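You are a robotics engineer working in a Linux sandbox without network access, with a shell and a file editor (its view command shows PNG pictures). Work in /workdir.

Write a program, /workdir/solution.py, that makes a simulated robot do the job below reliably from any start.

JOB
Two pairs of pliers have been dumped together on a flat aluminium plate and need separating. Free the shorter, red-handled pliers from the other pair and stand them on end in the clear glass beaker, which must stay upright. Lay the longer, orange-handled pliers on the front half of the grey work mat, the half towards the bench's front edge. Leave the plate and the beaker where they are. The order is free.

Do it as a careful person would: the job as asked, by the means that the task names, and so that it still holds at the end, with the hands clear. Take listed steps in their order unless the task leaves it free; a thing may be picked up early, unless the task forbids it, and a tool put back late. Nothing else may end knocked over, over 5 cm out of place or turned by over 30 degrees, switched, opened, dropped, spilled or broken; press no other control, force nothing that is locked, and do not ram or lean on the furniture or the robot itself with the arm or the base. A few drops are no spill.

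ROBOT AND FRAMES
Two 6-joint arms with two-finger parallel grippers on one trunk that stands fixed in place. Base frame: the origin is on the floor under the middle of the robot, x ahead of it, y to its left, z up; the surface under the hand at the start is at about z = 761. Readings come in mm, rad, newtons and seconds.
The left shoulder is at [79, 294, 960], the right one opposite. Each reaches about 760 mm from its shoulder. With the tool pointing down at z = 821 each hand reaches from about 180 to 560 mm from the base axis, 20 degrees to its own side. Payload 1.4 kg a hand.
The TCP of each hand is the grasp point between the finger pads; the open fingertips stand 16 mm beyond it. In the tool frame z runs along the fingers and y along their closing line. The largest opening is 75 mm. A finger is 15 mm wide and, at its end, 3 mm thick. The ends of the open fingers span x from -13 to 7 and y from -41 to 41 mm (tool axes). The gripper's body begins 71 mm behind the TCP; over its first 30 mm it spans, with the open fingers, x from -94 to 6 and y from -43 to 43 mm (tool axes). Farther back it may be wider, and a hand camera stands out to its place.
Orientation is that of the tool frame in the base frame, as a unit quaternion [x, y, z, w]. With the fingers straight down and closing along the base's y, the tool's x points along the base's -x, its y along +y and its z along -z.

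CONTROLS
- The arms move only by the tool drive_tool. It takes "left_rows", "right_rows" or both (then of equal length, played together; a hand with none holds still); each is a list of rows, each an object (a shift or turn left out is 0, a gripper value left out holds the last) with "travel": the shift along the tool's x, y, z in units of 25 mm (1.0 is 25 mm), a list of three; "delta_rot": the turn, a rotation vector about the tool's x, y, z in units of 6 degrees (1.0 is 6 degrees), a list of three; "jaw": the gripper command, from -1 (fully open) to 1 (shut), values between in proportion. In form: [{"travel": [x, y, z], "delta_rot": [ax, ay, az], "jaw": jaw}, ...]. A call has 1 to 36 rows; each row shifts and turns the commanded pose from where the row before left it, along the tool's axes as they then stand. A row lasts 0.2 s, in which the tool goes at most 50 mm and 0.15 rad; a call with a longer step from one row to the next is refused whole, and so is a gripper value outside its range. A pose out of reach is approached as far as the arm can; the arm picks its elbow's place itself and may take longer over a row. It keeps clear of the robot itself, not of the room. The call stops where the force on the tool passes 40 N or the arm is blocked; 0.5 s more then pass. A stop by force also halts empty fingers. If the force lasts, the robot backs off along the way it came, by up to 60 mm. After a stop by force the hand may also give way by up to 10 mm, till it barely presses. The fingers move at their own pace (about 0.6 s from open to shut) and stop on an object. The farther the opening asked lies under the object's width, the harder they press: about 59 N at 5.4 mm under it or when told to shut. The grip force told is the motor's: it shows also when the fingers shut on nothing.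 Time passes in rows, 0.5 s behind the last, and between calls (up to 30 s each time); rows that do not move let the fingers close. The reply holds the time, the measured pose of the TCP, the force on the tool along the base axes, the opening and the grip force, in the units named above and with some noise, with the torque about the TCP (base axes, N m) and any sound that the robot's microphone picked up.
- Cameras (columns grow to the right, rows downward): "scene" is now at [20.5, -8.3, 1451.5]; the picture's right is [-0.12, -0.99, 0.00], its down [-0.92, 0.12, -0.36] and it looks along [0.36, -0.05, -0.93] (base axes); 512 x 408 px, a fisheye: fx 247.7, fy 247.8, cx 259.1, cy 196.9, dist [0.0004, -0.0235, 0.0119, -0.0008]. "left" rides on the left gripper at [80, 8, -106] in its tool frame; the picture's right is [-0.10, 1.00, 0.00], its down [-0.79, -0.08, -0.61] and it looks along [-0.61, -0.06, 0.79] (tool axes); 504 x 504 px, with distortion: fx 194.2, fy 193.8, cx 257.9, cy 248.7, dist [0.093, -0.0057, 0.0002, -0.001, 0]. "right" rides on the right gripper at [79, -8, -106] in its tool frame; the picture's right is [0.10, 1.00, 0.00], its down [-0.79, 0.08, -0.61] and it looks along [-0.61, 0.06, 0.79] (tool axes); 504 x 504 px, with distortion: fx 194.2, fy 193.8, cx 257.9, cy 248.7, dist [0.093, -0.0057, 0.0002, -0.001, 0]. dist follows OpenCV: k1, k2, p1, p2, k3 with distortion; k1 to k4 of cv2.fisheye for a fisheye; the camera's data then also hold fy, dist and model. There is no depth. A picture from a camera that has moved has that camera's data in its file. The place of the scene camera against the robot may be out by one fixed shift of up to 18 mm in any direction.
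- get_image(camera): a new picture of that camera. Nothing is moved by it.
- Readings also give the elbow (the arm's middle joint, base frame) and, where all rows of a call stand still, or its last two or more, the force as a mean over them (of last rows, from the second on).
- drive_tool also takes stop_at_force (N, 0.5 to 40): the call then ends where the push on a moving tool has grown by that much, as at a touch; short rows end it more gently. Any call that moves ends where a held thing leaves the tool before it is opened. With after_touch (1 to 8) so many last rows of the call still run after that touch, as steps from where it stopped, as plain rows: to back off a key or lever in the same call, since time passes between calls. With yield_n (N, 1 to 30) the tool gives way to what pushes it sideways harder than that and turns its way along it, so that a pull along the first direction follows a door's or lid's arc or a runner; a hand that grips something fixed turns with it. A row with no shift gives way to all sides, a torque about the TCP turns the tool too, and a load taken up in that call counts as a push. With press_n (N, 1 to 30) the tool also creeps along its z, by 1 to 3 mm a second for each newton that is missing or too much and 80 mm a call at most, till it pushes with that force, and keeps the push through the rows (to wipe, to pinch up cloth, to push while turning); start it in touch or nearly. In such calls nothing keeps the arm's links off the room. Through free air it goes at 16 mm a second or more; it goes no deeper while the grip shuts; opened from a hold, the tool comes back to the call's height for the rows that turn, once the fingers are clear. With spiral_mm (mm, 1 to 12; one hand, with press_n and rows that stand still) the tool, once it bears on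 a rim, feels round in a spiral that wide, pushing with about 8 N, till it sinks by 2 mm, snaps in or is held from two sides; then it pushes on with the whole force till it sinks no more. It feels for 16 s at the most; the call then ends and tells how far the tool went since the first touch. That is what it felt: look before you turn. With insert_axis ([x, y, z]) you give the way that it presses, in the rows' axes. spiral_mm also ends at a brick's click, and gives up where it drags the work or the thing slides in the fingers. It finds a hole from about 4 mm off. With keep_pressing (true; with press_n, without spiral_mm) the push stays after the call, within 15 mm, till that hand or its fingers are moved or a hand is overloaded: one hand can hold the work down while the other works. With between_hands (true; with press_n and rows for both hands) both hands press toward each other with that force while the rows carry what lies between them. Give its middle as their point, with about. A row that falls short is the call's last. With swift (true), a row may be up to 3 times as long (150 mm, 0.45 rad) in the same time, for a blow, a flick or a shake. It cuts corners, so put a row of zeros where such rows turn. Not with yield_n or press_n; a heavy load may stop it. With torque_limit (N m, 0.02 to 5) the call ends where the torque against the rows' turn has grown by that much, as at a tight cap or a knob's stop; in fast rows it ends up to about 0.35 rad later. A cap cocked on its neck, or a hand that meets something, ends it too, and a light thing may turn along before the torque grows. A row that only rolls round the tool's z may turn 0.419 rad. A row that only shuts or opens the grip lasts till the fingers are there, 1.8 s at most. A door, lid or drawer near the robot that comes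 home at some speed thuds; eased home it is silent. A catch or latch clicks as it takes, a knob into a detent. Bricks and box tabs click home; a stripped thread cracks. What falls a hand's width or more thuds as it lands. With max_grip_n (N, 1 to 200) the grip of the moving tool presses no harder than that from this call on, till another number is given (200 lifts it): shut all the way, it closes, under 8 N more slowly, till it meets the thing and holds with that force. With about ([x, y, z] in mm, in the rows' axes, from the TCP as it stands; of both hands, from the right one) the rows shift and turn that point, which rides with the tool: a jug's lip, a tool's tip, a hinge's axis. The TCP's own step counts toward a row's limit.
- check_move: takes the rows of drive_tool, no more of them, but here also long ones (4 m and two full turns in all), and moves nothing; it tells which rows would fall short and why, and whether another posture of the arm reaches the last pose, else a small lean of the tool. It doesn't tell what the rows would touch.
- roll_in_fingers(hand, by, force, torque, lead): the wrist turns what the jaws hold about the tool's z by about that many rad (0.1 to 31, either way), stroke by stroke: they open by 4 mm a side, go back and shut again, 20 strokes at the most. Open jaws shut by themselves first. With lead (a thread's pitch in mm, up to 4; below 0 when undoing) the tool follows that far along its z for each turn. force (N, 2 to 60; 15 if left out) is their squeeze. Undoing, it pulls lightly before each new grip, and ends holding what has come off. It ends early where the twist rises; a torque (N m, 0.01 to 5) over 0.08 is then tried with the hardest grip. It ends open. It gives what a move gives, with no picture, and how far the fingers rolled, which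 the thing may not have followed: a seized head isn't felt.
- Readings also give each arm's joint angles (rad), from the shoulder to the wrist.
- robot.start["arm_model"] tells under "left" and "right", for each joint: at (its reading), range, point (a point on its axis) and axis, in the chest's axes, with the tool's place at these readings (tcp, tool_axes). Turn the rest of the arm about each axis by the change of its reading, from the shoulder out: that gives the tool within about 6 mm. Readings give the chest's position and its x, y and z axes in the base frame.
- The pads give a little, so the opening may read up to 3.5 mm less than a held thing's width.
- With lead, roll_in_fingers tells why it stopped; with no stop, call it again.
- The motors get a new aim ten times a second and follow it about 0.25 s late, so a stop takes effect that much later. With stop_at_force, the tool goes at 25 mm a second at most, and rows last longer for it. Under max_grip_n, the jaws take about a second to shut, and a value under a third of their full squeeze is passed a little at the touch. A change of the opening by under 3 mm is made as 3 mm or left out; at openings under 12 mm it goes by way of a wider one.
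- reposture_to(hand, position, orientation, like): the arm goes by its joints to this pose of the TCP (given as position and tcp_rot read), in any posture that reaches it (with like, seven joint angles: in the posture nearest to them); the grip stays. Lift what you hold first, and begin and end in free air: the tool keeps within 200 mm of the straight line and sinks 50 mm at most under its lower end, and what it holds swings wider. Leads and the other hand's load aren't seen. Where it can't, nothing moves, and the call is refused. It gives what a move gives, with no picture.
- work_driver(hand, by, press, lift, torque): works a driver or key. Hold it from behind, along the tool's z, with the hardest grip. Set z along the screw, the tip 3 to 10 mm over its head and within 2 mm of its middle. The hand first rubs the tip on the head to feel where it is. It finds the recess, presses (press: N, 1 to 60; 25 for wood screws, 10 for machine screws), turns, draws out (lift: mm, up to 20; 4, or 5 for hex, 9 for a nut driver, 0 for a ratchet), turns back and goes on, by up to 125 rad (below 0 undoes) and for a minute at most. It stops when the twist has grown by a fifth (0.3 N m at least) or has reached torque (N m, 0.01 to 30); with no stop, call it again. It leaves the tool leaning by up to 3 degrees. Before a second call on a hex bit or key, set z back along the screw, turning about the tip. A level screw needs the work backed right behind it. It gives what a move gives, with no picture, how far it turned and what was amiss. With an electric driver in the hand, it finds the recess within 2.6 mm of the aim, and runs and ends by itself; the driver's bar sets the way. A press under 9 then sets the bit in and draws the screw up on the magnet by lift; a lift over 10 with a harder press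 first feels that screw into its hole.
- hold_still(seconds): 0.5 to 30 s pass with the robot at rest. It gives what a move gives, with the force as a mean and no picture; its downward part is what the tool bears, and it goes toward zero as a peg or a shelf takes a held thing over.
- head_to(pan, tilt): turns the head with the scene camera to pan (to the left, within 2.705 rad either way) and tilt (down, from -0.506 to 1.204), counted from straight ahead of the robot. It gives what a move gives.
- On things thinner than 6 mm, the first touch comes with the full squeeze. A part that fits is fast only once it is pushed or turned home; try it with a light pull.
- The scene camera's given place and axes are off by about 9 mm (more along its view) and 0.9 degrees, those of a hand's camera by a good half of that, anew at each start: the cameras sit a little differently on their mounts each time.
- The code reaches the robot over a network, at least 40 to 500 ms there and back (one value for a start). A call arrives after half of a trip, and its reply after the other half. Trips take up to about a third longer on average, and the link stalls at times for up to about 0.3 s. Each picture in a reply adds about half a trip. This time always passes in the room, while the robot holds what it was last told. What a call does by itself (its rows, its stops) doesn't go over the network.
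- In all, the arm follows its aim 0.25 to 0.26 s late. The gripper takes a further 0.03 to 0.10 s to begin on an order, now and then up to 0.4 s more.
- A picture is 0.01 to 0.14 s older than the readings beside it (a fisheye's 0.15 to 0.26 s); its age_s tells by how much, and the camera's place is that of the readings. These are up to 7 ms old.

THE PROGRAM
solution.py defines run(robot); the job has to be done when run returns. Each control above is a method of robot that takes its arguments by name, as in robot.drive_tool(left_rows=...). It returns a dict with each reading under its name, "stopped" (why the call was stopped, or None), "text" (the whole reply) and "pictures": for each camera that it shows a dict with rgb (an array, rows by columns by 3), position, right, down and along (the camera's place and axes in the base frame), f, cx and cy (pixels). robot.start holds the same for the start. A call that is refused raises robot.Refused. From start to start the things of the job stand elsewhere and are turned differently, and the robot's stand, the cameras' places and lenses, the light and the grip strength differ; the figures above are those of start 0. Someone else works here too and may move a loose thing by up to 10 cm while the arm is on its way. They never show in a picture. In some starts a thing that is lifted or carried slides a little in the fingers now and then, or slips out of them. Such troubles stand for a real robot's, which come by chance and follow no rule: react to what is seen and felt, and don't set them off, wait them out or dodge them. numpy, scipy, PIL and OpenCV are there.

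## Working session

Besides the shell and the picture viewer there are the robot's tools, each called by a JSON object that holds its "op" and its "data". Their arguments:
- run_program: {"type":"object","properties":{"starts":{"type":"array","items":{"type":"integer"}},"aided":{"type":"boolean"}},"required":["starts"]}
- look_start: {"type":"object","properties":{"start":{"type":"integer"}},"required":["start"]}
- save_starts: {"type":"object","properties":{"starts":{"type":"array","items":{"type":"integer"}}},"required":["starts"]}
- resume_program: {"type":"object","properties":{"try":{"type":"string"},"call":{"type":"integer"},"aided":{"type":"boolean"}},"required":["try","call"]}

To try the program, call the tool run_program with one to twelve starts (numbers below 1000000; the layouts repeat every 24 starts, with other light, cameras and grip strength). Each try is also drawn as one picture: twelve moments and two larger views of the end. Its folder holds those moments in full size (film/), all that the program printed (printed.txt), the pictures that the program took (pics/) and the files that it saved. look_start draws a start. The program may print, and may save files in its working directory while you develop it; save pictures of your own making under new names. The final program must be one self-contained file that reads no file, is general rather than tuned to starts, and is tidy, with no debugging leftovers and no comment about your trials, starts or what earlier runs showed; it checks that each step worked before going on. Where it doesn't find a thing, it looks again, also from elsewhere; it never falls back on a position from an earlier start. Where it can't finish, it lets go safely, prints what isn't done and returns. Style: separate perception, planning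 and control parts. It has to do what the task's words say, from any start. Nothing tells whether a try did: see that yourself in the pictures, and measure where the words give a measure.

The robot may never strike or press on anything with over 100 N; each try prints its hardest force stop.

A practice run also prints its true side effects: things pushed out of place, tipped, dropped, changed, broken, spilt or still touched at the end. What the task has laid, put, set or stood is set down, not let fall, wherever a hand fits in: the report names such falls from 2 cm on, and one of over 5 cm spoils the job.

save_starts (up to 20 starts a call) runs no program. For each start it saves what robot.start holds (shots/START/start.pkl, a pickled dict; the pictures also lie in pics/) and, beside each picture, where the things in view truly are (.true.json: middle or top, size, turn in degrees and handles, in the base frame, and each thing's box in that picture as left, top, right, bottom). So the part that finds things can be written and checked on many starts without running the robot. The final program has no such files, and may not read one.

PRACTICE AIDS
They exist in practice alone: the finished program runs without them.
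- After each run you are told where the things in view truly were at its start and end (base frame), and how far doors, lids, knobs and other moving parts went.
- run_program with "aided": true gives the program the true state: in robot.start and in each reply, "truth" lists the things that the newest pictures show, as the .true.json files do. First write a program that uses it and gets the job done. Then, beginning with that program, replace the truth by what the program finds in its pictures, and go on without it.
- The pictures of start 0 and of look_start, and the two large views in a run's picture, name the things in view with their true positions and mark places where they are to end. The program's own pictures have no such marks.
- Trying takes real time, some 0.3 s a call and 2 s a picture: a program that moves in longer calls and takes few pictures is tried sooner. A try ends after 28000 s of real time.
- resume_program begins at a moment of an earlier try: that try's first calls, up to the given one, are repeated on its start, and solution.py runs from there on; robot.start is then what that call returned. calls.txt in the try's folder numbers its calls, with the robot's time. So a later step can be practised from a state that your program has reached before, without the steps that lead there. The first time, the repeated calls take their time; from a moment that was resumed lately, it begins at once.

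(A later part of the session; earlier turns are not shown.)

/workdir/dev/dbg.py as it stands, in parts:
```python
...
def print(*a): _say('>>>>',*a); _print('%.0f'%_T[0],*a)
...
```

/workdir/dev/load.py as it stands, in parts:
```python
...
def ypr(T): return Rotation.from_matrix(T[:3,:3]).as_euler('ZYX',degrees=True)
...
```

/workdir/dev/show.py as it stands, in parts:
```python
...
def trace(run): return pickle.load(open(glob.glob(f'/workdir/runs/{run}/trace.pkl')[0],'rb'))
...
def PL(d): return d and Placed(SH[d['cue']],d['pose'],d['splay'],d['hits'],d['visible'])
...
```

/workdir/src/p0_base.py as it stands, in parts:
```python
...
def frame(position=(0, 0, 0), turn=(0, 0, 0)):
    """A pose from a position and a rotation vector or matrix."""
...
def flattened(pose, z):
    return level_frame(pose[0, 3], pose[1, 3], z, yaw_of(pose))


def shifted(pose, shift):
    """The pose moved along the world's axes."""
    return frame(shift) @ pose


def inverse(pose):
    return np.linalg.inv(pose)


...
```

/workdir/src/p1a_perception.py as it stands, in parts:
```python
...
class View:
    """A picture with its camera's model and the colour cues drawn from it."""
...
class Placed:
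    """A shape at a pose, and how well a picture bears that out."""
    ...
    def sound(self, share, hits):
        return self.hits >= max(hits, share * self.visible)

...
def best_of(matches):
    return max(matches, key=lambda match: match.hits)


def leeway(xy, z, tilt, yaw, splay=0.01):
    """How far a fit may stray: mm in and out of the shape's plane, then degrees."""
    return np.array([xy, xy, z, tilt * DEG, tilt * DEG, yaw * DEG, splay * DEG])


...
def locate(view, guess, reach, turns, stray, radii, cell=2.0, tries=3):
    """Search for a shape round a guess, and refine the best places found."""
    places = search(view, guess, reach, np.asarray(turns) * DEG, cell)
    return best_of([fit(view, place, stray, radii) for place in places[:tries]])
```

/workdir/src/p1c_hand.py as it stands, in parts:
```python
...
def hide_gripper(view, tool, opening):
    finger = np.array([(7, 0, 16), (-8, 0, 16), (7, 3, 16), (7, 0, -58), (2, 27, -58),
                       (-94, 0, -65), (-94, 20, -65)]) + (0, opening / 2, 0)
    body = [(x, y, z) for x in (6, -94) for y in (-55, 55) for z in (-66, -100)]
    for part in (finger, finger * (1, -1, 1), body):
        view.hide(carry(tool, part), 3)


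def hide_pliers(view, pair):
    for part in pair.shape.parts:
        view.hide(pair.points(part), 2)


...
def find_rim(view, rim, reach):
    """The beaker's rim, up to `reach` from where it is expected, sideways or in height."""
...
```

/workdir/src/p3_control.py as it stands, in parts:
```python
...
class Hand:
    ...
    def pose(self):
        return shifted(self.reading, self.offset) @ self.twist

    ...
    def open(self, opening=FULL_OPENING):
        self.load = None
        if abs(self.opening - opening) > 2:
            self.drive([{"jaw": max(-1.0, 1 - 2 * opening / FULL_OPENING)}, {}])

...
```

```bash
cd /workdir && cat runs/013_start4/trace.txt | cut -c1-220 | head -150
```

```text
  3.9   sweep left [ 255.   410.  1034.8] lag [-1.2 -0.7 -0. ] 0.1deg
  7.4   sweep right [ 255.  -411.1 1034.4] lag [-1.2 -0.3 -0.4] 0.3deg
  9.0 #3 SCENE plate [362.3  15.4] rim [ 408.1 -271.8] stands False {'orange': [365, 55, 777, -89, 0, 82], 'red': [373, 56, 789, -91, 0, 94]}
  9.0 PICK red 0.87 ('left', 4, 1, 30, np.float64(-5.0))
 17.4   sweep left [370.9  60.6 905.1] lag [2.9 2.6 4. ] 1.0deg
 17.4   #4 tie d [-7.7 -9.9 -1.9] offset [-7.7 -9.9 -1.9] twist [-0.9 -1.5  1.7]
 17.4   #4 near 94/94 [370.8  55.1 789. ] [-91.5  -2.4   4.4] splay 0.1
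 21.0   move to [364.9  57.6 842.8] left [-0.6 -0.9 -1.5] 0.3deg lag [ 0.2 -1.2  0.7]
 21.0   #5 tie d [-0.8 -1.  -0.6] offset [ -8.5 -11.   -2.5] twist [-1.1 -1.3  2.1]
 21.0   #5 near 93/94 [370.9  55.6 790.2] [-91.7  -3.1   8.5] splay 0.1
 23.8   move to [364.2  58.3 820.5] left [-0.2  0.7 -0.2] 0.3deg lag [ 0.2 -1.9  4.3]
 23.8   #6 tie d [ 0.3  0.4 -0.3] offset [ -8.2 -10.6  -2.8] twist [-1. -1.  2.]
 23.8   #6 near 93/94 [370.8  56.2 790.1] [-91.7  -3.6   9. ] splay 0.0
 25.6   move to [364.   58.9 805.4] left [-0.9  1.1  0.1] 0.3deg lag [-0.4 -2.2  4.8]
 25.6   #7 tie d [ 0.   0.4 -0.3] offset [ -8.2 -10.2  -3.1] twist [-0.9 -0.9  2.1]
 25.6   #7 near 93/94 [370.9  56.5 789.3] [-92.1  -4.4   8.9] splay 0.1
 31.0   move to [364.2  59.5 800.6] left [-1.1  0.5 -2.1] 0.4deg lag [ 0.7  1.  -2.7]
 33.0   shut 54.4 fingers 4 [ 3.  -0.8 -7.3]
 35.9   !! drive_tool stopped in row 7 (left hand): the held thing left the tool; the commanded pose is now the measured one | []
 35.9 >>>> Setback: the red pliers have slipped out of the fingers.
 40.9   sweep left [ 258.8  408.9 1032.9] lag [ 2.6 -1.8 -1.9] 0.8deg
 42.1 #8 SCENE plate [362.6  15. ] rim [ 408.2 -272. ] stands False {'orange': [369, 55, 777, -92, 0, 83], 'red': [354, 61, 788, -84, -1, 92]}
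 42.1 PICK red 0.28 ('left', -6, 1, 25, np.float64(-9.0))
 51.9   sweep left [353.   82.7 907.6] lag [1.6 2.4 3.9] 0.5deg
 51.9   #9 tie d [0.7 1.4 1.6] offset [-7.5 -8.8 -1.5] twist [-1.2 -1.1  1.8]
 51.9   #9 near 88/94 [354.4  59.9 786.2] [-86.   -3.1  -2.2] splay -0.5
 58.4   move to [345.1  70.4 840. ] left [-0.3 -0.6 -0.5] 2.9deg lag [-2.3  0.1 -1.8]
 58.4   #10 tie d [-0.3 -0.8 -0.3] offset [-7.7 -9.5 -1.8] twist [-0.8 -1.1  1.8]
 58.4   #10 near 88/94 [354.2  59.9 785.5] [-86.4  -5.8  -8.2] splay -0.2
 62.2   move to [346.3  71.3 816.6] left [ 0.2 -0.5 -0.5] 0.5deg lag [-1.6  0.1  0.6]
 62.2   #11 tie d [ 0.  -0.6  0.5] offset [ -7.7 -10.2  -1.3] twist [-0.6 -0.8  1.8]
 62.2   #11 near 85/89 [354.2  60.5 785.1] [-86.5  -7.3 -10.9] splay 0.1
 67.7   move to [346.9  72.2 801.2] left [-1.  -0.7  1.6] 0.6deg lag [-3.9 -3.4 11.3]
 67.7   #12 tie d [-0.5 -0.4  1. ] offset [ -8.2 -10.6  -0.2] twist [ 0.  -0.8  2.2]
 67.7   #12 near 80/84 [353.3  60.8 785.5] [-86.4  -7.9 -13.8] splay 0.0
 73.2   move to [346.7  72.7 797.8] left [ 0.2 -0.8  6.7] 0.7deg lag [-3.  -9.3 19.7]
 73.2 >>>> Setback: the fingers do not get round the red handles.
 73.2   move to [346.   69.4 804.5] left [1.  2.5 0. ] 3.5deg lag [-3.  -9.3 19.7]
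 75.5   move to [347.6  68.6 817. ] left [ 1.5  3.8 -3.9] 1.8deg lag [-3.6  2.3 -5. ]
 76.8   move to [345.   67.2 839.4] left [ 3.  -3.   3.1] 1.2deg lag [-0.6 -0.7 -1.9]
 78.8   move to [346.1  71.7 905.9] left [-2.3  0.5 -1.1] 0.1deg lag [-2.9 -0.2 -3. ]
 83.1   sweep left [ 257.5  408.4 1033.5] lag [ 1.3 -2.3 -1.3] 0.8deg
 84.3 #13 SCENE plate [362.6  15.4] rim [ 408.2 -271.9] stands False {'orange': [369, 56, 777, -92, 0, 83], 'red': [355, 60, 789, -86, -3, 92]}
 84.3 PICK red 0.28 ('left', 12, 1, 25, np.float64(9.0))
 92.8   sweep left [375.1  65.9 904.7] lag [2.8 1.6 3.7] 0.7deg
 92.8   #14 tie d [-0.   1.2 -1.5] offset [-8.3 -9.4 -1.7] twist [-0.9 -1.4  1.9]
 92.8   #14 near 89/94 [354.1  59.8 789.7] [-86.3  -0.1  -2.2] splay -1.1
 99.6   move to [364.   52.9 843.4] left [-2.1 -0.4 -1.4] 4.7deg lag [-1.1 -0.3  0.7]
 99.6   #15 tie d [ 0.6  0.8 -0.3] offset [-7.7 -8.6 -2. ] twist [-1.  -1.1  1.8]
 99.6   #15 near 88/94 [354.1  60.  789.2] [-86.2  -0.2  -3.8] splay -1.1
105.9   move to [364.3  53.2 819.7] left [-0.4  0.4 -1.3] 4.7deg lag [ 1.1 -0.5  0.6]
105.9   #16 tie d [-1.4 -1.1  0.3] offset [-9.1 -9.7 -1.7] twist [-0.3 -1.2  2.3]
105.9   #16 near 87/94 [353.9  60.1 785.1] [-86.7  -3.6 -14.6] splay -0.3
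110.1   move to [366.   53.9 799. ] left [-0.3  0.2  0.1] 0.9deg lag [-2.   0.5  1.9]
110.1   #17 plate FAILED 26/95
110.1   #17 ground 79/89
110.1   #17 tie d [-1.2 -0.9  2.2] offset [-10.3 -10.6   0.5] twist [ 1.9 -0.5  3.3]
110.1   #17 near 77/80 [351.9  59.5 784.4] [-86.6  -4.2 -17.4] splay 0.2
115.6   move to [364.5  53.4 793.8] left [ 1.7 -1.5  6.1] 0.7deg lag [ 8.3 -8.3 19.1]
115.6 >>>> Setback: the fingers do not get round the red handles.
115.6   move to [365.4  51.4 801.8] left [ 0.7  0.5 -1.9] 5.5deg lag [ 8.3 -8.3 19.1]
118.7   move to [362.9  50.9 818.8] left [-5.4  3.1 -4.1] 1.5deg lag [-4.9  3.7 -5.8]
120.1   move to [363.   51.6 841.9] left [ 1.5 -2.6 -1.5] 0.6deg lag [-3.3  1.1 -7.3]
122.0   move to [367.   55.1 902.3] left [-1.1 -1.8  2.1] 1.0deg lag [-4.4 -0.7 -5.2]
126.6   sweep left [ 257.4  409.2 1034.2] lag [ 1.2 -1.5 -0.6] 0.3deg
127.8 #18 SCENE plate [362.8  15.2] rim [ 408.2 -271.8] stands False {'orange': [367, 55, 777, -91, 0, 83], 'red': [353, 60, 789, -86, -3, 92]}
127.8 PICK red 0.45 ('left', 4, 1, 30, np.float64(9.0))
136.1   sweep left [374.8  74.  903.8] lag [1.9 0.6 3.4] 0.7deg
136.1   #19 tie d [ 1.4  0.8 -2.2] offset [-8.9 -9.8 -1.6] twist [-0.6 -1.3  1.7]
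136.1   #19 near 90/94 [352.4  60.  787.6] [-85.9  -0.5  -4.5] splay -0.7
142.3   move to [362.2  62.7 841.2] left [-1.6 -0.4 -0.5] 2.2deg lag [-0.7 -1.3  2.3]
142.3   #20 tie d [ 0.6 -0.2 -0.3] offset [-8.3 -9.9 -1.9] twist [-0.6 -0.9  1.8]
142.3   #20 near 89/94 [352.3  60.9 786.3] [-85.9  -2.8  -9.1] splay -0.5
148.0   move to [363.  64. 816.] left [-1.4  0.4 -1.5] 0.8deg lag [-1.   0.4 -0.2]
148.0   #21 tie d [ 0.4 -0.1  0.5] offset [ -7.9 -10.   -1.4] twist [-0.4 -0.8  1.7]
148.0   #21 near 94/94 [352.4  60.8 785.2] [-85.9  -5.2 -16.7] splay -0.0
150.8   move to [364.4  64.3 798.3] left [-0.   0.6 -0.5] 0.3deg lag [-0.7  0.7  1.4]
150.8   #22 tie d [ 0.6 -0.9  1.2] offset [ -7.3 -10.9  -0.2] twist [-0.3 -0.7  1.8]
150.8   #22 near 79/82 [352.1  61.1 784.6] [-85.7  -4.5 -20.2] splay 0.3
156.2   move to [364.6  64.6 792.9] left [ 1.  -1.7  5.6] 1.2deg lag [ 7.4 -9.8 18.6]
156.2 >>>> Setback: the fingers do not get round the red handles.
156.2   move to [365.2  62.5 799.5] left [ 0.4  0.4 -1. ] 3.5deg lag [ 7.4 -9.8 18.6]
158.9   move to [362.6  62.8 815.5] left [-5.7  3.8 -3.8] 1.4deg lag [-2.8  3.2 -5.8]
160.3   move to [361.7  60.6 840.7] left [ 3.5 -2.3  2.1] 0.9deg lag [ 0.7  0.9 -3.7]
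162.0   move to [366.6  62.5 902.3] left [-2.7  0.6 -1.9] 0.7deg lag [-2.   1.5 -5.6]
166.6   sweep left [ 258.3  409.3 1032. ] lag [ 2.1 -1.4 -2.8] 0.9deg
167.8 #23 SCENE plate [362.8  15.3] rim [ 408.3 -272. ] stands False {'orange': [365, 56, 777, -89, 0, 79], 'red': [352, 61, 789, -84, -3, 93]}
167.8 PICK red 0.27 ('left', -6, 1, 25, np.float64(9.0))
176.1   sweep left [368.6  85.2 904.2] lag [2.2 2.2 3.4] 0.9deg
176.1   #24 tie d [-0.7  2.6 -2. ] offset [-8.  -8.2 -2.2] twist [-1.  -0.8  1.8]
176.1   #24 near 89/94 [351.2  60.9 787.5] [-85.1  -0.9  -3.9] splay -0.8
182.4   move to [360.1  72.4 840.7] left [ 0.5 -0.2 -1.2] 3.2deg lag [ 1.6 -0.3 -1.1]
182.4   #25 tie d [-2.5 -1.1 -0.1] offset [-10.5  -9.4  -2.4] twist [-0.  -0.8  2.5]
182.4   #25 near 88/94 [350.3  61.7 785.9] [-85.1  -3.   -8.4] splay -0.6
188.1   move to [360.   73.6 814.9] left [ 2.  -0.9  1. ] 1.4deg lag [1.1 0.2 1.5]
188.1   #26 plate FAILED 26/85
188.1   #26 ground 87/92
188.1   #26 tie d [-1.8 -0.5  1. ] offset [-12.2  -9.9  -1.3] twist [ 1.8 -0.5  3.4]
188.1   #26 near 93/89 [349.   61.7 784.1] [-85.1  -6.2 -15.7] splay 0.1
194.1   move to [359.9  74.1 796.2] left [-0.1 -0.7  1.7] 0.4deg lag [-0.5 -0.2 11. ]
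194.1   #27 tie d [ 4.9 -0.1  2.7] offset [ -7.3 -10.    1.4] twist [ 0.  -0.7  1.9]
194.1   #27 near 81/83 [350.   60.6 784.5] [-84.8  -4.2 -18.7] splay 0.3
199.4   move to [361.3  72.7 792.2] left [ 2.5 -0.6  7.4] 0.7deg lag [14.6 -4.1 20.4]
199.4 >>>> Setback: the fingers do not get round the red handles.
199.4   move to [365.4  71.5 801.1] left [-1.5  0.7 -1.5] 1.8deg lag [14.6 -4.1 20.4]
202.1   move to [360.8  70.5 817.2] left [-7.1  0.4 -2.7] 1.3deg lag [-3.9  1.  -6.5]
203.4   move to [358.6  69.4 839.6] left [ 2.5 -0.1  1.8] 0.8deg lag [-1.4  1.  -4.7]
205.4   move to [361.2  75.4 902.6] left [ 0.4 -0.2  0.7] 0.6deg lag [-1.   0.8 -4. ]
210.0   sweep left [ 260.5  410.2 1032.4] lag [ 4.3 -0.5 -2.4] 0.3deg
211.2 #28 SCENE plate [363.1  15.4] rim [ 408.1 -271.9] stands False {'orange': [359, 57, 777, -85, 0, 76], 'red': [347, 61, 789, -83, -2, 94]}
211.2 PICK red 0.24 ('left', -6, 1, 30, np.float64(9.0))
211.2 PICK red 0.90 ('left', 12, -1, 0, np.float64(8.5))
223.0   sweep left [364.7  67.2 898.4] lag [0.5 4.2 2.8] 0.6deg
223.0   #29 tie d [ 3.6  0.3 -0.3] offset [-3.7 -9.7  1.1] twist [0.9 1.5 2.1]
223.0   #29 near 80/94 [347.2  61.6 790.4] [-84.4   1.7  -6.4] splay -0.5
226.5   move to [357.5  52.9 839.6] left [ 0.  -1.9  0.5] 0.5deg lag [ 1.8 -1.7  5.2]
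226.5   #30 tie d [-0.8 -1.6  0.6] offset [ -4.5 -11.3   1.7] twist [0.6 1.5 2.4]
226.5   #30 near 88/94 [346.5  61.1 786.8] [-83.8  -2.  -10.6] splay 0.1
228.4   move to [357.4  53.  812.9] left [-1.3 -0.   0.6] 0.3deg lag [ 2.  -1.1  5.4]
228.4   #31 tie d [0.4 0.4 0.3] offset [ -4.1 -10.9   2. ] twist [0.4 1.6 2.2]
228.4   #31 near 83/94 [346.   60.9 784.8] [-83.3  -4.  -14. ] splay 0.5
233.9   move to [357.3  53.2 795.6] left [-0.  -0.9  1.5] 0.4deg lag [-1.4 -4.4 13. ]
233.9   #32 plate FAILED 39/63
233.9   #32 ground 76/94
233.9   #32 tie d [-1.9  0.   0.7] offset [ -5.9 -10.9   2.7] twist [-0.7  1.5  2.1]
233.9   #32 near 84/89 [345.1  61.  784.9] [-83.5  -3.3 -17.3] splay 0.5
239.6   move to [356.7  53.1 791. ] left [ 0.4 -0.2  8.5] 0.1deg lag [ 0.4 -4.5 21.5]
239.6 >>>> Setback: the fingers do not get round the red handles.
239.6   move to [356.4  53.  797.5] left [ 0.6 -0.   2. ] 4.4deg lag [ 0.4 -4.5 21.5]
241.9   move to [357.8  54.  813.1] left [ 1.   1.9 -2.7] 0.5deg lag [-0.2 -0.5 -4.6]
243.3   move to [358.1  50.  840.2] left [-1.6  3.2 -3.1] 0.9deg lag [-1.8  2.8 -7.7]
245.2   move to [362.2  58.1 899.5] left [-0.1 -0.5 -1. ] 0.3deg lag [-1.9  2.3 -8.7]
252.0   sweep left [ 258.8  411.5 1034.2] lag [ 2.6  0.8 -0.6] 0.8deg
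253.3 #33 SCENE plate [363.   15.5] rim [ 408.4 -272. ] stands False {'orange': [359, 57, 777, -85, 0, 78], 'red': [347, 61, 789, -83, -2, 94]}
253.3 >>>> Not done: the red pliers do not stand in the beaker.
253.3 >>>> Not done: the orange pliers do not lie on the mat's front half.
```

```bash
cd /workdir/dev && cat > t40.py <<'EOF'
# roll estimates with a loose prior
from show import *
def views(run):
    L=trace(run)['log']
    for e in L:
        if e['kind']=='near':
            lk=[x for x in L if x['n']==e['n'] and x['kind']=='look'][0]
            v=View(e['pic']); v.pose=lk['pose']; hide_gripper(v,lk['tool'],lk['opening']); v.pose=e['pose']
            yield e,v,lk
if __name__=='__main__':
  for run in ('013_start4','013_start1','013_start7','013_start2'):
    print(run)
    for e,v,lk in views(run):
        m0=PL(e['m']); z0=789 if m0.shape is RED else 777
        g=Placed(m0.shape,flattened(m0.pose,z0),0.)
        ms=[locate(v,g.at(g.pose@frame(turn=(r*DEG,0,0))),6,[0],leeway(8,6,10,5,1.5),(8,5,3,2,2,2),tries=1) for r in (0,-14,14)]
        print(e['n'],m0.shape.cue,'h%.0f'%(lk['tool'][2,3]-z0),'was',m0.hits,m0.pose[2,3].round(1),ypr(m0.pose)[1:],'|',' | '.join('%d %.1f %s s%.1f'%(m.hits,m.pose[2,3],ypr(m.pose)[1:],m.splay/DEG) for m in ms))
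EOF
python t40.py; python - <<'EOF'
import json,glob
d=json.load(open(glob.glob('/workdir/shots/0/pics/*scene*.true.json')[0]))
t=d['things'] if isinstance(d,dict) else d
for x in t:
    if 'plier' in x['name']: print(x)
EOF
```

```text
013_start4
4 red h117 was 94 789.0 [-2.4  4.4] | 94 789.5 [-2.9  7. ] s0.1 | 94 788.8 [-3.   2.5] s0.1 | 94 789.5 [-2.8  9. ] s0.1
5 red h53 was 93 790.2 [-3.1  8.5] | 93 790.2 [-3.2  9.2] s0.1 | 93 790.3 [-2.9  7.6] s0.1 | 93 790.2 [-3.3 10.2] s0.1
6 red h32 was 93 790.1 [-3.6  9. ] | 92 790.1 [-3.4  8.6] s0.0 | 94 790.0 [-3.4  7.6] s0.1 | 92 790.1 [-3.4  9.5] s0.0
7 red h17 was 93 789.3 [-4.4  8.9] | 93 789.3 [-4.4  8.5] s0.2 | 93 789.4 [-4.4  7.8] s0.2 | 93 789.3 [-4.3  9.1] s0.1
9 red h115 was 88 786.2 [-3.1 -2.2] | 92 785.7 [ -7.7 -10.2] s-0.1 | 92 785.6 [ -7.9 -12.3] s0.0 | 90 787.0 [-2.7  3.9] s-0.6
10 red h51 was 88 785.5 [-5.8 -8.2] | 90 785.5 [ -7.  -10.9] s-0.1 | 90 785.5 [ -7. -12.] s0.0 | 90 785.6 [-6.6 -9.4] s-0.1
11 red h27 was 85 785.1 [ -7.3 -10.9] | 84 785.2 [ -7.1 -10.7] s0.0 | 86 785.0 [ -7.7 -12.5] s0.1 | 82 786.9 [-5.1 -1.9] s-0.3
12 red h15 was 80 785.5 [ -7.9 -13.8] | 80 785.6 [ -7.6 -13.7] s0.0 | 80 785.5 [ -7.7 -14.3] s0.1 | 79 785.6 [ -7.3 -12.7] s-0.0
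14 red h115 was 89 789.7 [-0.1 -2.2] | 94 787.0 [ -5.  -18.4] s-0.2 | 94 786.9 [ -4.8 -19.9] s-0.1 | 90 787.7 [ -2.5 -10.4] s-0.7
15 red h53 was 88 789.2 [-0.2 -3.8] | 91 786.2 [ -4.6 -19.8] s-0.1 | 91 786.1 [ -4.5 -20.6] s-0.0 | 84 790.5 [-0.2  2.4] s-1.2
16 red h30 was 87 785.1 [ -3.6 -14.6] | 89 785.0 [ -4.1 -17.2] s-0.2 | 89 785.1 [ -4.  -18.1] s-0.1 | 84 788.4 [-1.  -2.3] s-1.0
17 red h11 was 77 784.4 [ -4.2 -17.4] | 77 784.5 [ -4.1 -17.2] s0.2 | 77 784.4 [ -4.1 -17.7] s0.2 | 77 784.5 [ -4.1 -16.6] s0.2
19 red h115 was 90 787.6 [-0.5 -4.5] | 94 785.4 [ -4.9 -16.4] s-0.2 | 94 785.6 [ -5.  -18.5] s-0.0 | 90 787.3 [-0.4 -2.9] s-0.7
20 red h52 was 89 786.3 [-2.8 -9.1] | 92 784.8 [ -5.3 -17.7] s-0.0 | 92 784.7 [ -5.2 -18.7] s0.0 | 93 784.8 [ -5.2 -16.2] s-0.1
21 red h26 was 94 785.2 [ -5.2 -16.7] | 94 785.2 [ -5.5 -18.3] s0.0 | 94 785.1 [ -5.5 -19.1] s0.1 | 94 785.3 [ -5.4 -16.7] s-0.0
22 red h9 was 79 784.6 [ -4.5 -20.2] | 78 784.6 [ -4.1 -19.9] s0.2 | 79 784.6 [ -4.2 -20.5] s0.3 | 79 784.7 [ -4.1 -19.2] s0.2
24 red h116 was 89 787.5 [-0.9 -3.9] | 94 785.2 [ -5.4 -16.3] s-0.2 | 94 785.1 [ -5.2 -18.2] s-0.1 | 88 787.7 [-1.9  0.1] s-0.8
25 red h51 was 88 785.9 [-3.  -8.4] | 91 784.6 [ -5.8 -16.5] s-0.1 | 91 784.5 [ -5.7 -17.6] s0.0 | 91 784.7 [ -5.5 -15. ] s-0.2
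26 red h27 was 93 784.1 [ -6.2 -15.7] | 93 784.2 [ -6.4 -16.3] s0.1 | 93 784.2 [ -6.3 -16.9] s0.2 | 93 784.2 [ -6.5 -15.7] s0.1
27 red h9 was 81 784.5 [ -4.2 -18.7] | 80 784.5 [ -3.8 -18.3] s0.3 | 81 784.6 [ -3.7 -19.1] s0.3 | 79 784.5 [ -3.9 -17.5] s0.3
29 red h111 was 80 790.4 [ 1.7 -6.4] | 82 790.9 [  3.9 -14.9] s-0.5 | 82 790.1 [  3.3 -17.7] s-0.3 | 78 791.2 [ 3.3 -8.1] s-0.6
30 red h51 was 88 786.8 [ -2.  -10.6] | 85 785.3 [ -3.2 -12.3] s0.2 | 88 785.1 [ -2.4 -18.5] s0.3 | 80 785.5 [-4.7  1.7] s0.6
31 red h24 was 83 784.8 [ -4. -14.] | 83 784.6 [ -4.4 -13.6] s0.5 | 89 784.3 [ -3.8 -18.2] s0.5 | 84 785.4 [-6.9 -0.9] s1.0
32 red h8 was 84 784.9 [ -3.3 -17.3] | 81 785.5 [ -3.  -16.6] s0.4 | 85 785.4 [ -2.5 -18.7] s0.4 | 82 786.1 [ -2.5 -15.6] s0.4
013_start1
4 red h113 was 94 787.6 [-1.7  4.5] | 94 788.2 [-1.7  7.9] s0.2 | 93 786.8 [-2.   1.7] s0.2 | 94 788.3 [-1.6  9.8] s0.2
5 red h52 was 93 789.1 [-2.5  7.6] | 93 789.4 [-2.8  8.2] s0.0 | 93 789.3 [-2.7  6.8] s0.0 | 93 789.5 [-2.8  9.3] s0.0
6 red h31 was 93 790.1 [-2.6  8.6] | 93 790.1 [-2.5  8.4] s0.1 | 94 790.1 [-2.4  7.7] s0.1 | 93 790.1 [-2.5  9. ] s0.1
7 red h16 was 93 790.2 [-3.9  9. ] | 93 790.2 [-3.9  8.8] s-0.0 | 93 790.2 [-3.8  8.3] s0.0 | 93 790.2 [-3.9  9.2] s-0.0
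15 orange h111 was 92 775.8 [-0.7 -0.6] | 92 775.5 [-0.5 -0.8] s0.1 | 92 775.5 [-0.4 -1.8] s0.1 | 92 775.5 [-0.4  0.3] s0.1
16 orange h52 was 40 775.7 [-0.2 -1. ] | 40 776.3 [-0.3 -2.5] s-0.1 | 41 778.8 [  0.7 -12.8] s-0.2 | 40 773.1 [-1.9 11.4] s0.0
18 orange h113 was 72 779.0 [-2.1 -1.5] | 33 782.7 [ 4.8 -5.1] s1.6 | 35 784.9 [  2.9 -18.5] s1.8 | 35 778.4 [-0.6 10.6] s1.8
19 orange h58 was 67 779.6 [-2.2 -0.1] | 11 778.2 [ 0.3 -3. ] s0.6 | 23 781.8 [  6.8 -15. ] s1.2 | 32 776.5 [-1.4 10.7] s1.8
20 orange h33 was 66 781.1 [-1.1  0.9] | 36 779.4 [ 3.9 -2.7] s1.6 | 28 782.6 [  9.3 -15.8] s1.4 | 22 780.8 [ 5.3 13.6] s1.6
21 orange h15 was 57 783.3 [0.3 0.7] | 27 782.4 [ 6.4 -5.2] s1.4 | 29 780.0 [  6.4 -10.7] s1.6 | 7 779.4 [ 1.1 12.5] s0.5
23 orange h110 was 89 775.0 [-2.6  0. ] | 89 774.1 [-3.8  0.1] s0.2 | 89 773.9 [-4.  -1.3] s0.2 | 89 774.3 [-3.8  1.4] s0.2
24 orange h49 was 78 775.8 [-4.   1.2] | 78 776.3 [-4.   1.7] s0.2 | 78 776.0 [-3.8 -0. ] s0.2 | 75 776.4 [-4.1  3.6] s0.2
25 orange h30 was 77 775.6 [-3.8  1.5] | 77 775.5 [-3.4  1.4] s0.3 | 77 775.6 [-3.5  0.6] s0.3 | 77 775.4 [-3.3  2.1] s0.3
26 orange h14 was 75 776.1 [-2.6  0.9] | 75 776.0 [-2.1  0.8] s0.2 | 74 776.0 [-2.3  0. ] s0.2 | 75 776.0 [-2.3  1.4] s0.2
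013_start7
4 red h114 was 94 788.4 [-2.   3.4] | 94 788.5 [-2.3  4.8] s0.2 | 94 788.4 [-2.2  2.2] s0.2 | 94 788.5 [-2.2  6.8] s0.2
5 red h54 was 93 790.1 [-2.9  8.6] | 93 790.3 [-3.   9.8] s0.1 | 93 790.2 [-3.   8.5] s0.1 | 93 790.3 [-2.9 10.7] s0.1
6 red h30 was 93 790.4 [-3.7  8.4] | 93 790.3 [-3.7  7.8] s0.1 | 94 790.1 [-3.7  6.3] s0.1 | 93 790.3 [-3.8  8.9] s0.1
7 red h16 was 93 789.9 [-4.2  8.6] | 93 789.9 [-4.1  8.1] s0.1 | 93 789.9 [-4.   7.1] s0.1 | 93 789.8 [-4.   8.9] s0.1
9 red h114 was 94 790.9 [-1.  -3.1] | 94 791.1 [-1.2 -4.3] s0.1 | 94 791.1 [-1.2 -6.3] s0.1 | 94 791.2 [-0.9 -1.6] s0.0
10 red h57 was 94 792.0 [-1.5 -5.1] | 94 792.0 [-1.5 -5.3] s-0.0 | 94 791.9 [-1.5 -6. ] s-0.0 | 94 792.0 [-1.5 -4.4] s-0.0
11 red h33 was 92 791.7 [-2.5 -2.8] | 92 791.4 [-2.5 -1.9] s-0.0 | 92 791.5 [-2.4 -2.9] s-0.0 | 92 791.4 [-2.4 -1. ] s0.0
12 red h18 was 92 792.0 [-2.   1.1] | 92 792.0 [-2.   1.5] s-0.0 | 92 792.0 [-1.9  1.1] s-0.0 | 91 791.9 [-2.  2.] s-0.0
14 red h115 was 94 789.8 [-2.1  0.4] | 94 789.9 [-2.1  0.6] s0.1 | 94 789.9 [-2.1 -1.3] s0.1 | 94 789.9 [-2.1  2.4] s0.1
15 red h56 was 91 790.7 [-2.9 -1.2] | 91 790.8 [-3.  -1.6] s0.0 | 91 790.8 [-3.1 -2.4] s0.0 | 92 790.8 [-2.9 -0.5] s0.0
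16 red h34 was 94 791.0 [-3.6 -2.4] | 94 790.9 [-3.5 -2.4] s-0.0 | 94 790.9 [-3.5 -2.9] s-0.0 | 94 790.9 [-3.5 -1.9] s-0.0
17 red h18 was 91 790.5 [-3.6  2.1] | 92 790.3 [-3.6  2.9] s0.1 | 91 790.3 [-3.5  2.3] s0.1 | 92 790.2 [-3.7  3.3] s0.1
27 orange h111 was 92 775.7 [-0.8 -0. ] | 92 775.5 [-0.7 -0. ] s0.1 | 92 775.5 [-0.7 -0.7] s0.1 | 92 775.6 [-0.7  0.6] s0.1
28 orange h50 was 89 775.6 [-1.3 -0.1] | 89 775.8 [-1.5 -0.1] s0.1 | 89 775.8 [-1.5 -0.4] s0.1 | 89 775.9 [-1.5  0.3] s0.1
29 orange h25 was 91 776.1 [-1.5  0.1] | 91 776.3 [-1.6  0.1] s0.1 | 91 776.3 [-1.6 -0.1] s0.1 | 91 776.2 [-1.6  0.3] s0.1
30 orange h13 was 86 776.5 [-1.5  0.6] | 86 776.6 [-1.5  0.6] s0.1 | 86 776.6 [-1.5  0.4] s0.1 | 85 776.6 [-1.6  0.8] s0.1
013_start2
4 red h114 was 94 785.5 [-2.   4.7] | 94 785.0 [-2.   6.5] s0.2 | 94 784.8 [-1.7  4.2] s0.2 | 94 784.9 [-2.   8.3] s0.2
5 red h51 was 94 786.3 [-2.1  6.8] | 94 786.7 [-2.2  7.2] s0.3 | 94 786.4 [-2.2  5. ] s0.3 | 92 786.8 [-2.1  9. ] s0.3
6 red h28 was 93 786.7 [-1.8  9.6] | 93 786.8 [-1.8  9.6] s0.3 | 93 786.8 [-1.7  8.9] s0.3 | 93 786.7 [-1.8 10.2] s0.3
7 red h13 was 93 788.0 [-3.4  8.9] | 93 788.3 [-3.6  8.4] s0.1 | 93 788.4 [-3.5  7.8] s0.1 | 93 788.2 [-3.6  8.9] s0.1
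15 orange h112 was 88 775.4 [-0.9  0.6] | 90 775.0 [-0.7  0.6] s0.1 | 89 774.9 [-0.7 -0.1] s0.2 | 89 775.0 [-0.7  1.4] s0.2
16 orange h48 was 83 775.6 [-1.3  1.6] | 83 775.9 [-1.4  1.7] s0.1 | 83 775.8 [-1.4  1.4] s0.1 | 83 775.9 [-1.4  2. ] s0.1
17 orange h26 was 90 775.0 [-1.4  1.3] | 90 775.2 [-1.4  1.2] s0.1 | 90 775.1 [-1.4  0.9] s0.1 | 90 775.2 [-1.5  1.5] s0.1
18 orange h12 was 85 774.0 [-2.4  7.6] | 85 774.1 [-2.4  8.1] s0.2 | 85 774.1 [-2.4  7.7] s0.2 | 85 774.1 [-2.4  8.4] s0.2
20 orange h112 was 87 775.2 [-0.8  0.3] | 88 774.8 [-0.6  0.3] s0.2 | 88 774.8 [-0.5 -0.4] s0.2 | 88 774.8 [-0.5  1.1] s0.2
21 orange h49 was 85 775.8 [-1.2  0.9] | 85 776.2 [-1.4  1. ] s0.1 | 85 776.1 [-1.4  0.6] s0.1 | 85 776.2 [-1.4  1.5] s0.1
22 orange h25 was 89 775.2 [-1.4  1.4] | 89 775.3 [-1.4  1.4] s0.0 | 89 775.3 [-1.4  1.2] s0.0 | 87 775.4 [-1.5  1.7] s0.0
23 orange h13 was 86 773.6 [-2.5  9.2] | 85 773.6 [-2.6 10.1] s0.3 | 79 776.2 [-1.5  1.2] s0.0 | 85 773.6 [-2.6 10.3] s0.3
25 orange h111 was 88 775.5 [-0.8  0.4] | 89 775.2 [-0.7  0.5] s0.1 | 89 775.1 [-0.6 -0.2] s0.1 | 89 775.2 [-0.7  1.2] s0.1
26 orange h48 was 88 775.7 [-1.3  1.6] | 87 776.1 [-1.4  1.7] s0.1 | 87 776.0 [-1.4  1.3] s0.1 | 87 776.1 [-1.5  2.1] s0.1
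27 orange h26 was 91 775.8 [-1.2  1.3] | 91 776.1 [-1.3  1.3] s0.0 | 91 776.0 [-1.2  1. ] s0.0 | 91 776.1 [-1.3  1.6] s0.0
28 orange h13 was 83 773.7 [-2.5  8.8] | 85 773.4 [-2.7 10.4] s0.3 | 85 773.5 [-2.5  9.2] s0.3 | 85 773.3 [-2.7 10.7] s0.4
30 orange h111 was 86 775.9 [-0.9  1.2] | 86 775.6 [-0.8  1.4] s0.1 | 86 775.6 [-0.7  0.6] s0.1 | 86 775.6 [-0.7  2.1] s0.1
31 orange h50 was 88 776.2 [-1.4  1.8] | 88 776.4 [-1.5  1.8] s0.1 | 88 776.3 [-1.5  1.4] s0.1 | 88 776.4 [-1.5  2.2] s0.1
32 orange h27 was 89 775.9 [-1.2  1.6] | 89 776.0 [-1.2  1.6] s0.0 | 89 776.0 [-1.2  1.3] s0.0 | 88 776.0 [-1.2  1.9] s0.0
33 orange h13 was 84 773.0 [-2.6 10.1] | 83 772.8 [-2.7 10.8] s0.4 | 77 776.0 [-1.5  0.7] s-0.0 | 82 772.7 [-2.3 11.2] s0.4
35 orange h112 was 88 775.5 [-0.9  0.6] | 89 775.2 [-0.7  0.7] s0.1 | 89 775.1 [-0.7 -0. ] s0.1 | 89 775.2 [-0.7  1.4] s0.1
36 orange h51 was 84 775.7 [-1.1  1.5] | 84 776.0 [-1.3  1.5] s0.1 | 84 775.9 [-1.2  1.1] s0.1 | 84 776.0 [-1.3  1.9] s0.1
37 orange h26 was 90 775.2 [-1.4  1. ] | 90 775.3 [-1.5  0.9] s0.0 | 90 775.3 [-1.5  0.6] s0.1 | 90 775.3 [-1.5  1.2] s0.0
38 orange h12 was 86 773.2 [-2.4  9.4] | 85 773.1 [-2.4  9.9] s0.4 | 78 775.8 [-1.4  1.7] s0.0 | 85 773.1 [-2.4 10.3] s0.4
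40 orange h113 was 85 775.5 [-0.9  1. ] | 86 775.1 [-0.7  1.2] s0.1 | 87 775.0 [-0.6  0.4] s0.1 | 86 775.0 [-0.7  1.9] s0.1
41 orange h48 was 84 775.6 [-1.2  1.3] | 84 775.8 [-1.3  1.4] s0.1 | 83 775.8 [-1.3  1. ] s0.1 | 84 775.9 [-1.3  1.8] s0.1
42 orange h28 was 92 775.6 [-1.1  1.2] | 91 775.9 [-1.2  1.2] s0.1 | 91 775.8 [-1.2  0.9] s0.1 | 91 775.9 [-1.2  1.5] s0.1
43 orange h13 was 87 773.7 [-2.5  8.9] | 86 773.7 [-2.6  9.8] s0.3 | 86 773.6 [-2.6  9.4] s0.3 | 86 773.7 [-2.7 10.1] s0.3
{'name': 'pliers', 'centre': [320.0, 85.0, 789.0], 'size': [173.0, 40.0, 16.0], 'yaw': -91.0, 'tilt': 8, 'foot_top_z': [776.0, 802.0], 'handles': [[329.0, 125.0, 789.0]], 'box': [184, 180, 242, 197]}
{'name': 'water pump pliers', 'centre': [320.0, 79.0, 777.0], 'size': [243.0, 58.0, 17.0], 'yaw': -90.0, 'tilt': 1, 'foot_top_z': [767.0, 786.0], 'handles': [[320.0, 135.0, 776.0]], 'box': [176, 177, 255, 203]}
```

```bash
cd /workdir/dev && cat > t41.py <<'EOF'
# sticky find_held on recorded looks
from show import *
def find_held2(view, tool, load):
    before = load.at(tool @ load.pose)
    kept = fit(view, before, leeway(0.7, 0.7, 0.7, 0.7, 0.1), (3, 2, 2))
    stray = np.array([15, 2, 4, 4 * DEG, 15 * DEG, 6 * DEG, 0.3 * DEG])
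    matches = []
    for sag in np.array([0, -12, 12, -25, 25]) * DEG:
        guess = load.at(tool @ frame(turn=(0, sag, 0)) @ load.pose)
        matches.append(locate(view, guess, (40, 4), [0], stray, (8, 5, 3, 2, 2), tries=1))
        if matches[-1].sound(0.8, 25):
            break
    return kept,best_of(matches)
for run in sys.argv[1:]:
    L=trace(run.replace('_','_start'))['log']; load=None; print(run); last=-9
    for e in L:
        if e['kind']=='near': load=None
        if e['kind']=='held':
            lk=[x for x in L if x['n']==e['n'] and x['kind']=='look'][0]
            v=View(e['pic']); v.pose=lk['pose']; hide_gripper(v,lk['tool'],lk['opening'])
            if load is None: load=PL(e['load']); print('  new',load.shape.cue,inverse(load.pose)[:3,3],'facing',np.sign(load.pose[0,0]))
            k,m=find_held2(v,e['tool'],load); d=inverse(e['tool']@load.pose)@m.pose; dk=inverse(e['tool']@load.pose)@k.pose
            take=m.hits>k.hits+0.12*k.visible
            print('   ',e['n'],'kept %d/%d'%(k.hits,k.visible),dk[:3,3],'loose %d/%d'%(m.hits,m.visible),d[:3,3],ypr(d),'TAKE' if take else '')
            if take: load=m.at(inverse(e['tool'])@m.pose)
EOF
python t41.py 013_1 013_7 013_2 011_9 011_15
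```

```text
013_1
  new red [ 7.1 -0.  11.8] facing 1.0
    8 kept 54/64 [0.  0.5 0.1] loose 60/64 [0.8 0.5 2.2] [ 2.6  2.6 -4.9] 
    9 kept 54/64 [0.  0.2 0.1] loose 59/63 [0.9 0.1 0.2] [ 3.6  1.3 -1.6] 
    10 kept 54/64 [-0.   0.4  0.2] loose 58/63 [0.9 0.1 2.5] [ 3.2  3.6 -0.8] 
    11 kept 52/64 [-0.1  0.3  0.2] loose 55/64 [ 0.7 -0.2  2.4] [ 3.3  1.8 -2.2] 
    12 kept 57/64 [-0.   0.3 -0. ] loose 59/66 [ 1.2 -0.2 -0.8] [ 3.6 -1.8 -1.9] 
    13 kept 48/64 [ 0.1  0.2 -0. ] loose 56/65 [ 1.  -0.2 -0.8] [ 3.5 -2.2  0.2] TAKE
  new orange [46.8 -0.2 10. ] facing -1.0
    27 kept 60/66 [0.3 0.1 1. ] loose 58/66 [1.3 0.  2. ] [-0.8  1.1  0.7] 
    28 kept 59/65 [0.3 0.2 1. ] loose 57/62 [-4.4  0.6  4.9] [-0.6 -0.9 -1.5] 
    29 kept 63/65 [0.3 0.2 1. ] loose 61/63 [-4.5  0.6  4.6] [-0.5 -1.  -1.2] 
    30 kept 48/65 [0.2 0.5 0.8] loose 55/62 [-5.7  0.7  5.4] [-0.4 -1.2 -1.4] 
    31 kept 50/65 [0.2 0.5 0.5] loose 56/63 [-3.6  0.7  4.1] [-0.5 -1.8 -1.2] 
013_7
  new red [ 6.7 -0.1 12.5] facing 1.0
    18 kept 52/66 [ 0.  -0.   0.3] loose 63/65 [ 0.2  0.3 -0.5] [-2.5  1.5 -2.2] TAKE
    19 kept 60/65 [-0.2 -0.1  0.2] loose 61/64 [-0.4 -0.1  1.2] [ 0.2  0.6 -2.5] 
    21 kept 55/64 [-0.6 -0.1 -0.7] loose 62/65 [-0.8 -0.  -1.7] [ 0.9  1.3 -1.8] 
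    22 kept 59/64 [-0.5 -0.3 -1. ] loose 59/65 [-0.8 -0.2 -1.5] [ 0.8  0.6 -2.5] 
    23 kept 57/64 [-0.5 -0.2 -1. ] loose 59/65 [-0.9 -0.1 -2.1] [ 0.6 -0.2 -2.2] 
    24 kept 56/64 [-0.5 -0.2 -0.9] loose 59/65 [-0.8 -0.  -1.7] [ 0.6 -0.2 -3.3] 
    25 kept 52/65 [-0.2 -0.2 -0.9] loose 53/66 [-0.5 -0.  -2. ] [ 0.6  0.  -2.1] 
  new orange [31.5  0.   8.9] facing 1.0
    31 kept 66/73 [-0.8 -0.1 -0. ] loose 71/73 [-1.8 -0.2 -1.3] [-0.   0.   0.9] 
    32 kept 64/74 [-0.8  0.3  0.2] loose 69/74 [-1.5  0.3  1. ] [-0.1  0.7  0.5] 
    33 kept 64/74 [-0.8  0.2  0.2] loose 68/74 [-2.   0.3 -0. ] [-0.2  1.3  0.2] 
    34 kept 64/75 [-0.8  0.3  0.6] loose 64/74 [-1.6  0.4  0.7] [-0.2  0.9 -0.2] 
    35 kept 49/75 [-0.7  0.3  0.3] loose 60/74 [-1.4  0.3  1.1] [-0.5  0.6  0.6] TAKE
013_2
  new red [ 7.4  0.  12.7] facing 1.0
    8 kept 51/63 [-0.2 -0.2  0.2] loose 53/65 [ 0.7 -0.3  0.5] [ 0.8  2.8 -3.1] 
    9 kept 46/64 [-0.2 -0.   0.1] loose 58/63 [ 0.1 -0.2 -1.3] [ 1.6  2.  -3.7] TAKE
    10 kept 59/63 [-0.3 -0.3  0.3] loose 60/63 [-0.  -0.3  1.2] [ 0.6  1.9 -2.6] 
    11 kept 54/63 [-0.  -0.2 -0.1] loose 55/63 [-0.1 -0.1 -0.6] [-0.1  0.  -2. ] 
    12 kept 56/63 [ 0.2 -0.3  0. ] loose 55/63 [ 0.1 -0.5  1.6] [-0.3 -1.4 -2.4] 
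    13 kept 47/63 [ 0.2 -0.2 -0.2] loose 47/64 [ 0.4 -0.1 -0.2] [ 0.2  1.4 -2.1] 
011_9
  new red [ 6.8 -0.  14.5] facing 1.0
    8 kept 49/64 [0.4 0.3 0.3] loose 59/64 [1.2 0.4 4.3] [ 2.1  0.  -5.6] TAKE
    9 kept 58/63 [ 0.2 -0.1 -0. ] loose 60/63 [ 0.6  0.  -1.4] [ 0.9 -0.   1.3] 
    10 kept 59/63 [-0.1 -0.3 -0.1] loose 59/63 [-0.1 -0.2 -0.6] [ 0.5  0.3 -0.2] 
    11 kept 60/63 [-0.  -0.2 -0. ] loose 59/63 [ 0.2 -0.2 -0.3] [ 0.5  1.2 -1.4] 
    12 kept 57/63 [-0.  -0.2  0. ] loose 59/63 [ 0.  -0.1 -0.8] [ 0.4  0.3 -0.9] 
    13 kept 43/63 [-0.1 -0.2  0.1] loose 48/64 [ 1.1  0.3 -3.4] [0.9 2.6 1.5] 
  new orange [81.5  0.2 11.2] facing -1.0
    22 kept 27/54 [ 0.2  0.7 -0.2] loose 48/58 [12.   1.  -4.8] [-0.9  0.9  1. ] TAKE
    23 kept 50/58 [-0.   0.1 -0.2] loose 48/58 [ 2.4 -0.  -0.7] [0.1 1.  1.2] 
    24 kept 51/58 [-0.   0.1 -0.1] loose 51/58 [-0.2  0.1  0.2] [0.  0.1 0.1] 
    25 kept 53/58 [-0.1 -0.1  0.1] loose 48/55 [-8.7  0.1  1.3] [ 0.  -4.1 -0.1] 
    26 kept 53/58 [-0.  -0.2 -0.1] loose 46/54 [-12.3   0.4   3.5] [ 0.1 -4.3 -0.1] 
011_15
  new red [-7.1 -0.1 15.5] facing 1.0
    13 kept 64/71 [ 0.4  0.7 -0.1] loose 69/71 [ 0.6  0.8 -0.7] [ 1.2  0.6 -2.4] 
    14 kept 60/71 [ 0.2  0.6 -0.2] loose 67/71 [ 0.6  0.7 -1.9] [ 2.1  2.6 -0.1] 
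    15 kept 67/70 [0.1 0.2 0.2] loose 68/70 [0.4 0.1 0.7] [2.2 2.3 0.1] 
    16 kept 65/71 [ 0.5 -0.1 -0.2] loose 70/71 [ 1.1  0.1 -1.1] [ 0.9  1.  -2.2] 
    17 kept 65/71 [ 0.6 -0.  -0.3] loose 68/71 [ 1.2  0.1 -2.5] [0.9 0.7 0.2] 
    18 kept 63/71 [ 0.4 -0.1 -0.3] loose 67/71 [ 0.8  0.1 -3.3] [0.5 0.3 1.2] 
  new orange [76.2 -0.1 11.6] facing -1.0
    24 kept 5/55 [-0.  -0.1 -0.1] loose 47/56 [ 12.2  -0.7 -33.4] [  0.1 -26.7  -0.1] TAKE
    25 kept 33/56 [ 0.2  0.1 -0.5] loose 51/55 [-4.2  0.4 -3.7] [ 0.7 -7.  -5.3] TAKE
    26 kept 53/55 [ 0.  0. -0.] loose 52/55 [ 0.7 -0.   0.6] [-0.   0.9 -0.1] 
    27 kept 53/55 [-0.1 -0.  -0.3] loose 53/55 [ 1.  -0.2 -0.3] [-0.2  1.2  3.2] 
    28 kept 49/55 [-0.1 -0.3  0.5] loose 52/55 [ 1.  -0.3  3.2] [0.1 3.2 0.6] 
```

```bash
cd /workdir/dev && cat > t42.py <<'EOF'
# rim from the near look with a wide reach
from show import *
import time
rng=np.random.default_rng(0)
for run in sys.argv[1:]:
    L=trace(run.replace('_','_start'))['log']
    for e in L:
        if e['kind']=='rim' and e['reach']==18:
            lk=[x for x in L if x['n']==e['n'] and x['kind']=='look'][0]; hd=[x for x in L if x['n']==e['n'] and x['kind']=='held'][0]
            v=View(e['pic']); v.pose=lk['pose']; hide_gripper(v,lk['tool'],lk['opening']); hide_pliers(v,PL(hd['m']))
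            true=e['m']['pose']; out=[]; t=time.process_time()
            for k in range(10):
                d=rng.uniform(-1,1,3)*[32,32,25]; m=find_rim(v,shifted(flattened(true,true[2,3]),d),40)
                out.append('X' if m is None else '%d/%d:%.0f'%(m.hits,m.visible,gap(m.pose,true)[0]))
            print(run,e['n'],e['m']['hits'],out,'%.1fs'%((time.process_time()-t)/10))
EOF
python t42.py 013_1 013_7 013_2
```

```text
013_1 10 48 ['48/53:0', '47/54:1', '47/54:0', '48/53:0', '48/54:0', '47/54:1', '48/53:0', '47/54:1', '48/53:1', '47/54:1'] 0.3s
013_7 22 48 ['49/53:0', '50/54:3', '49/53:1', '49/53:0', '49/53:0', '49/53:0', '49/53:1', '48/53:0', '48/53:0', '49/53:0'] 0.3s
013_2 10 52 ['52/57:1', '52/57:0', '52/57:0', '52/57:0', '52/57:0', '52/57:0', '52/57:0', '52/57:0', '52/57:0', '52/57:1'] 0.2s
```

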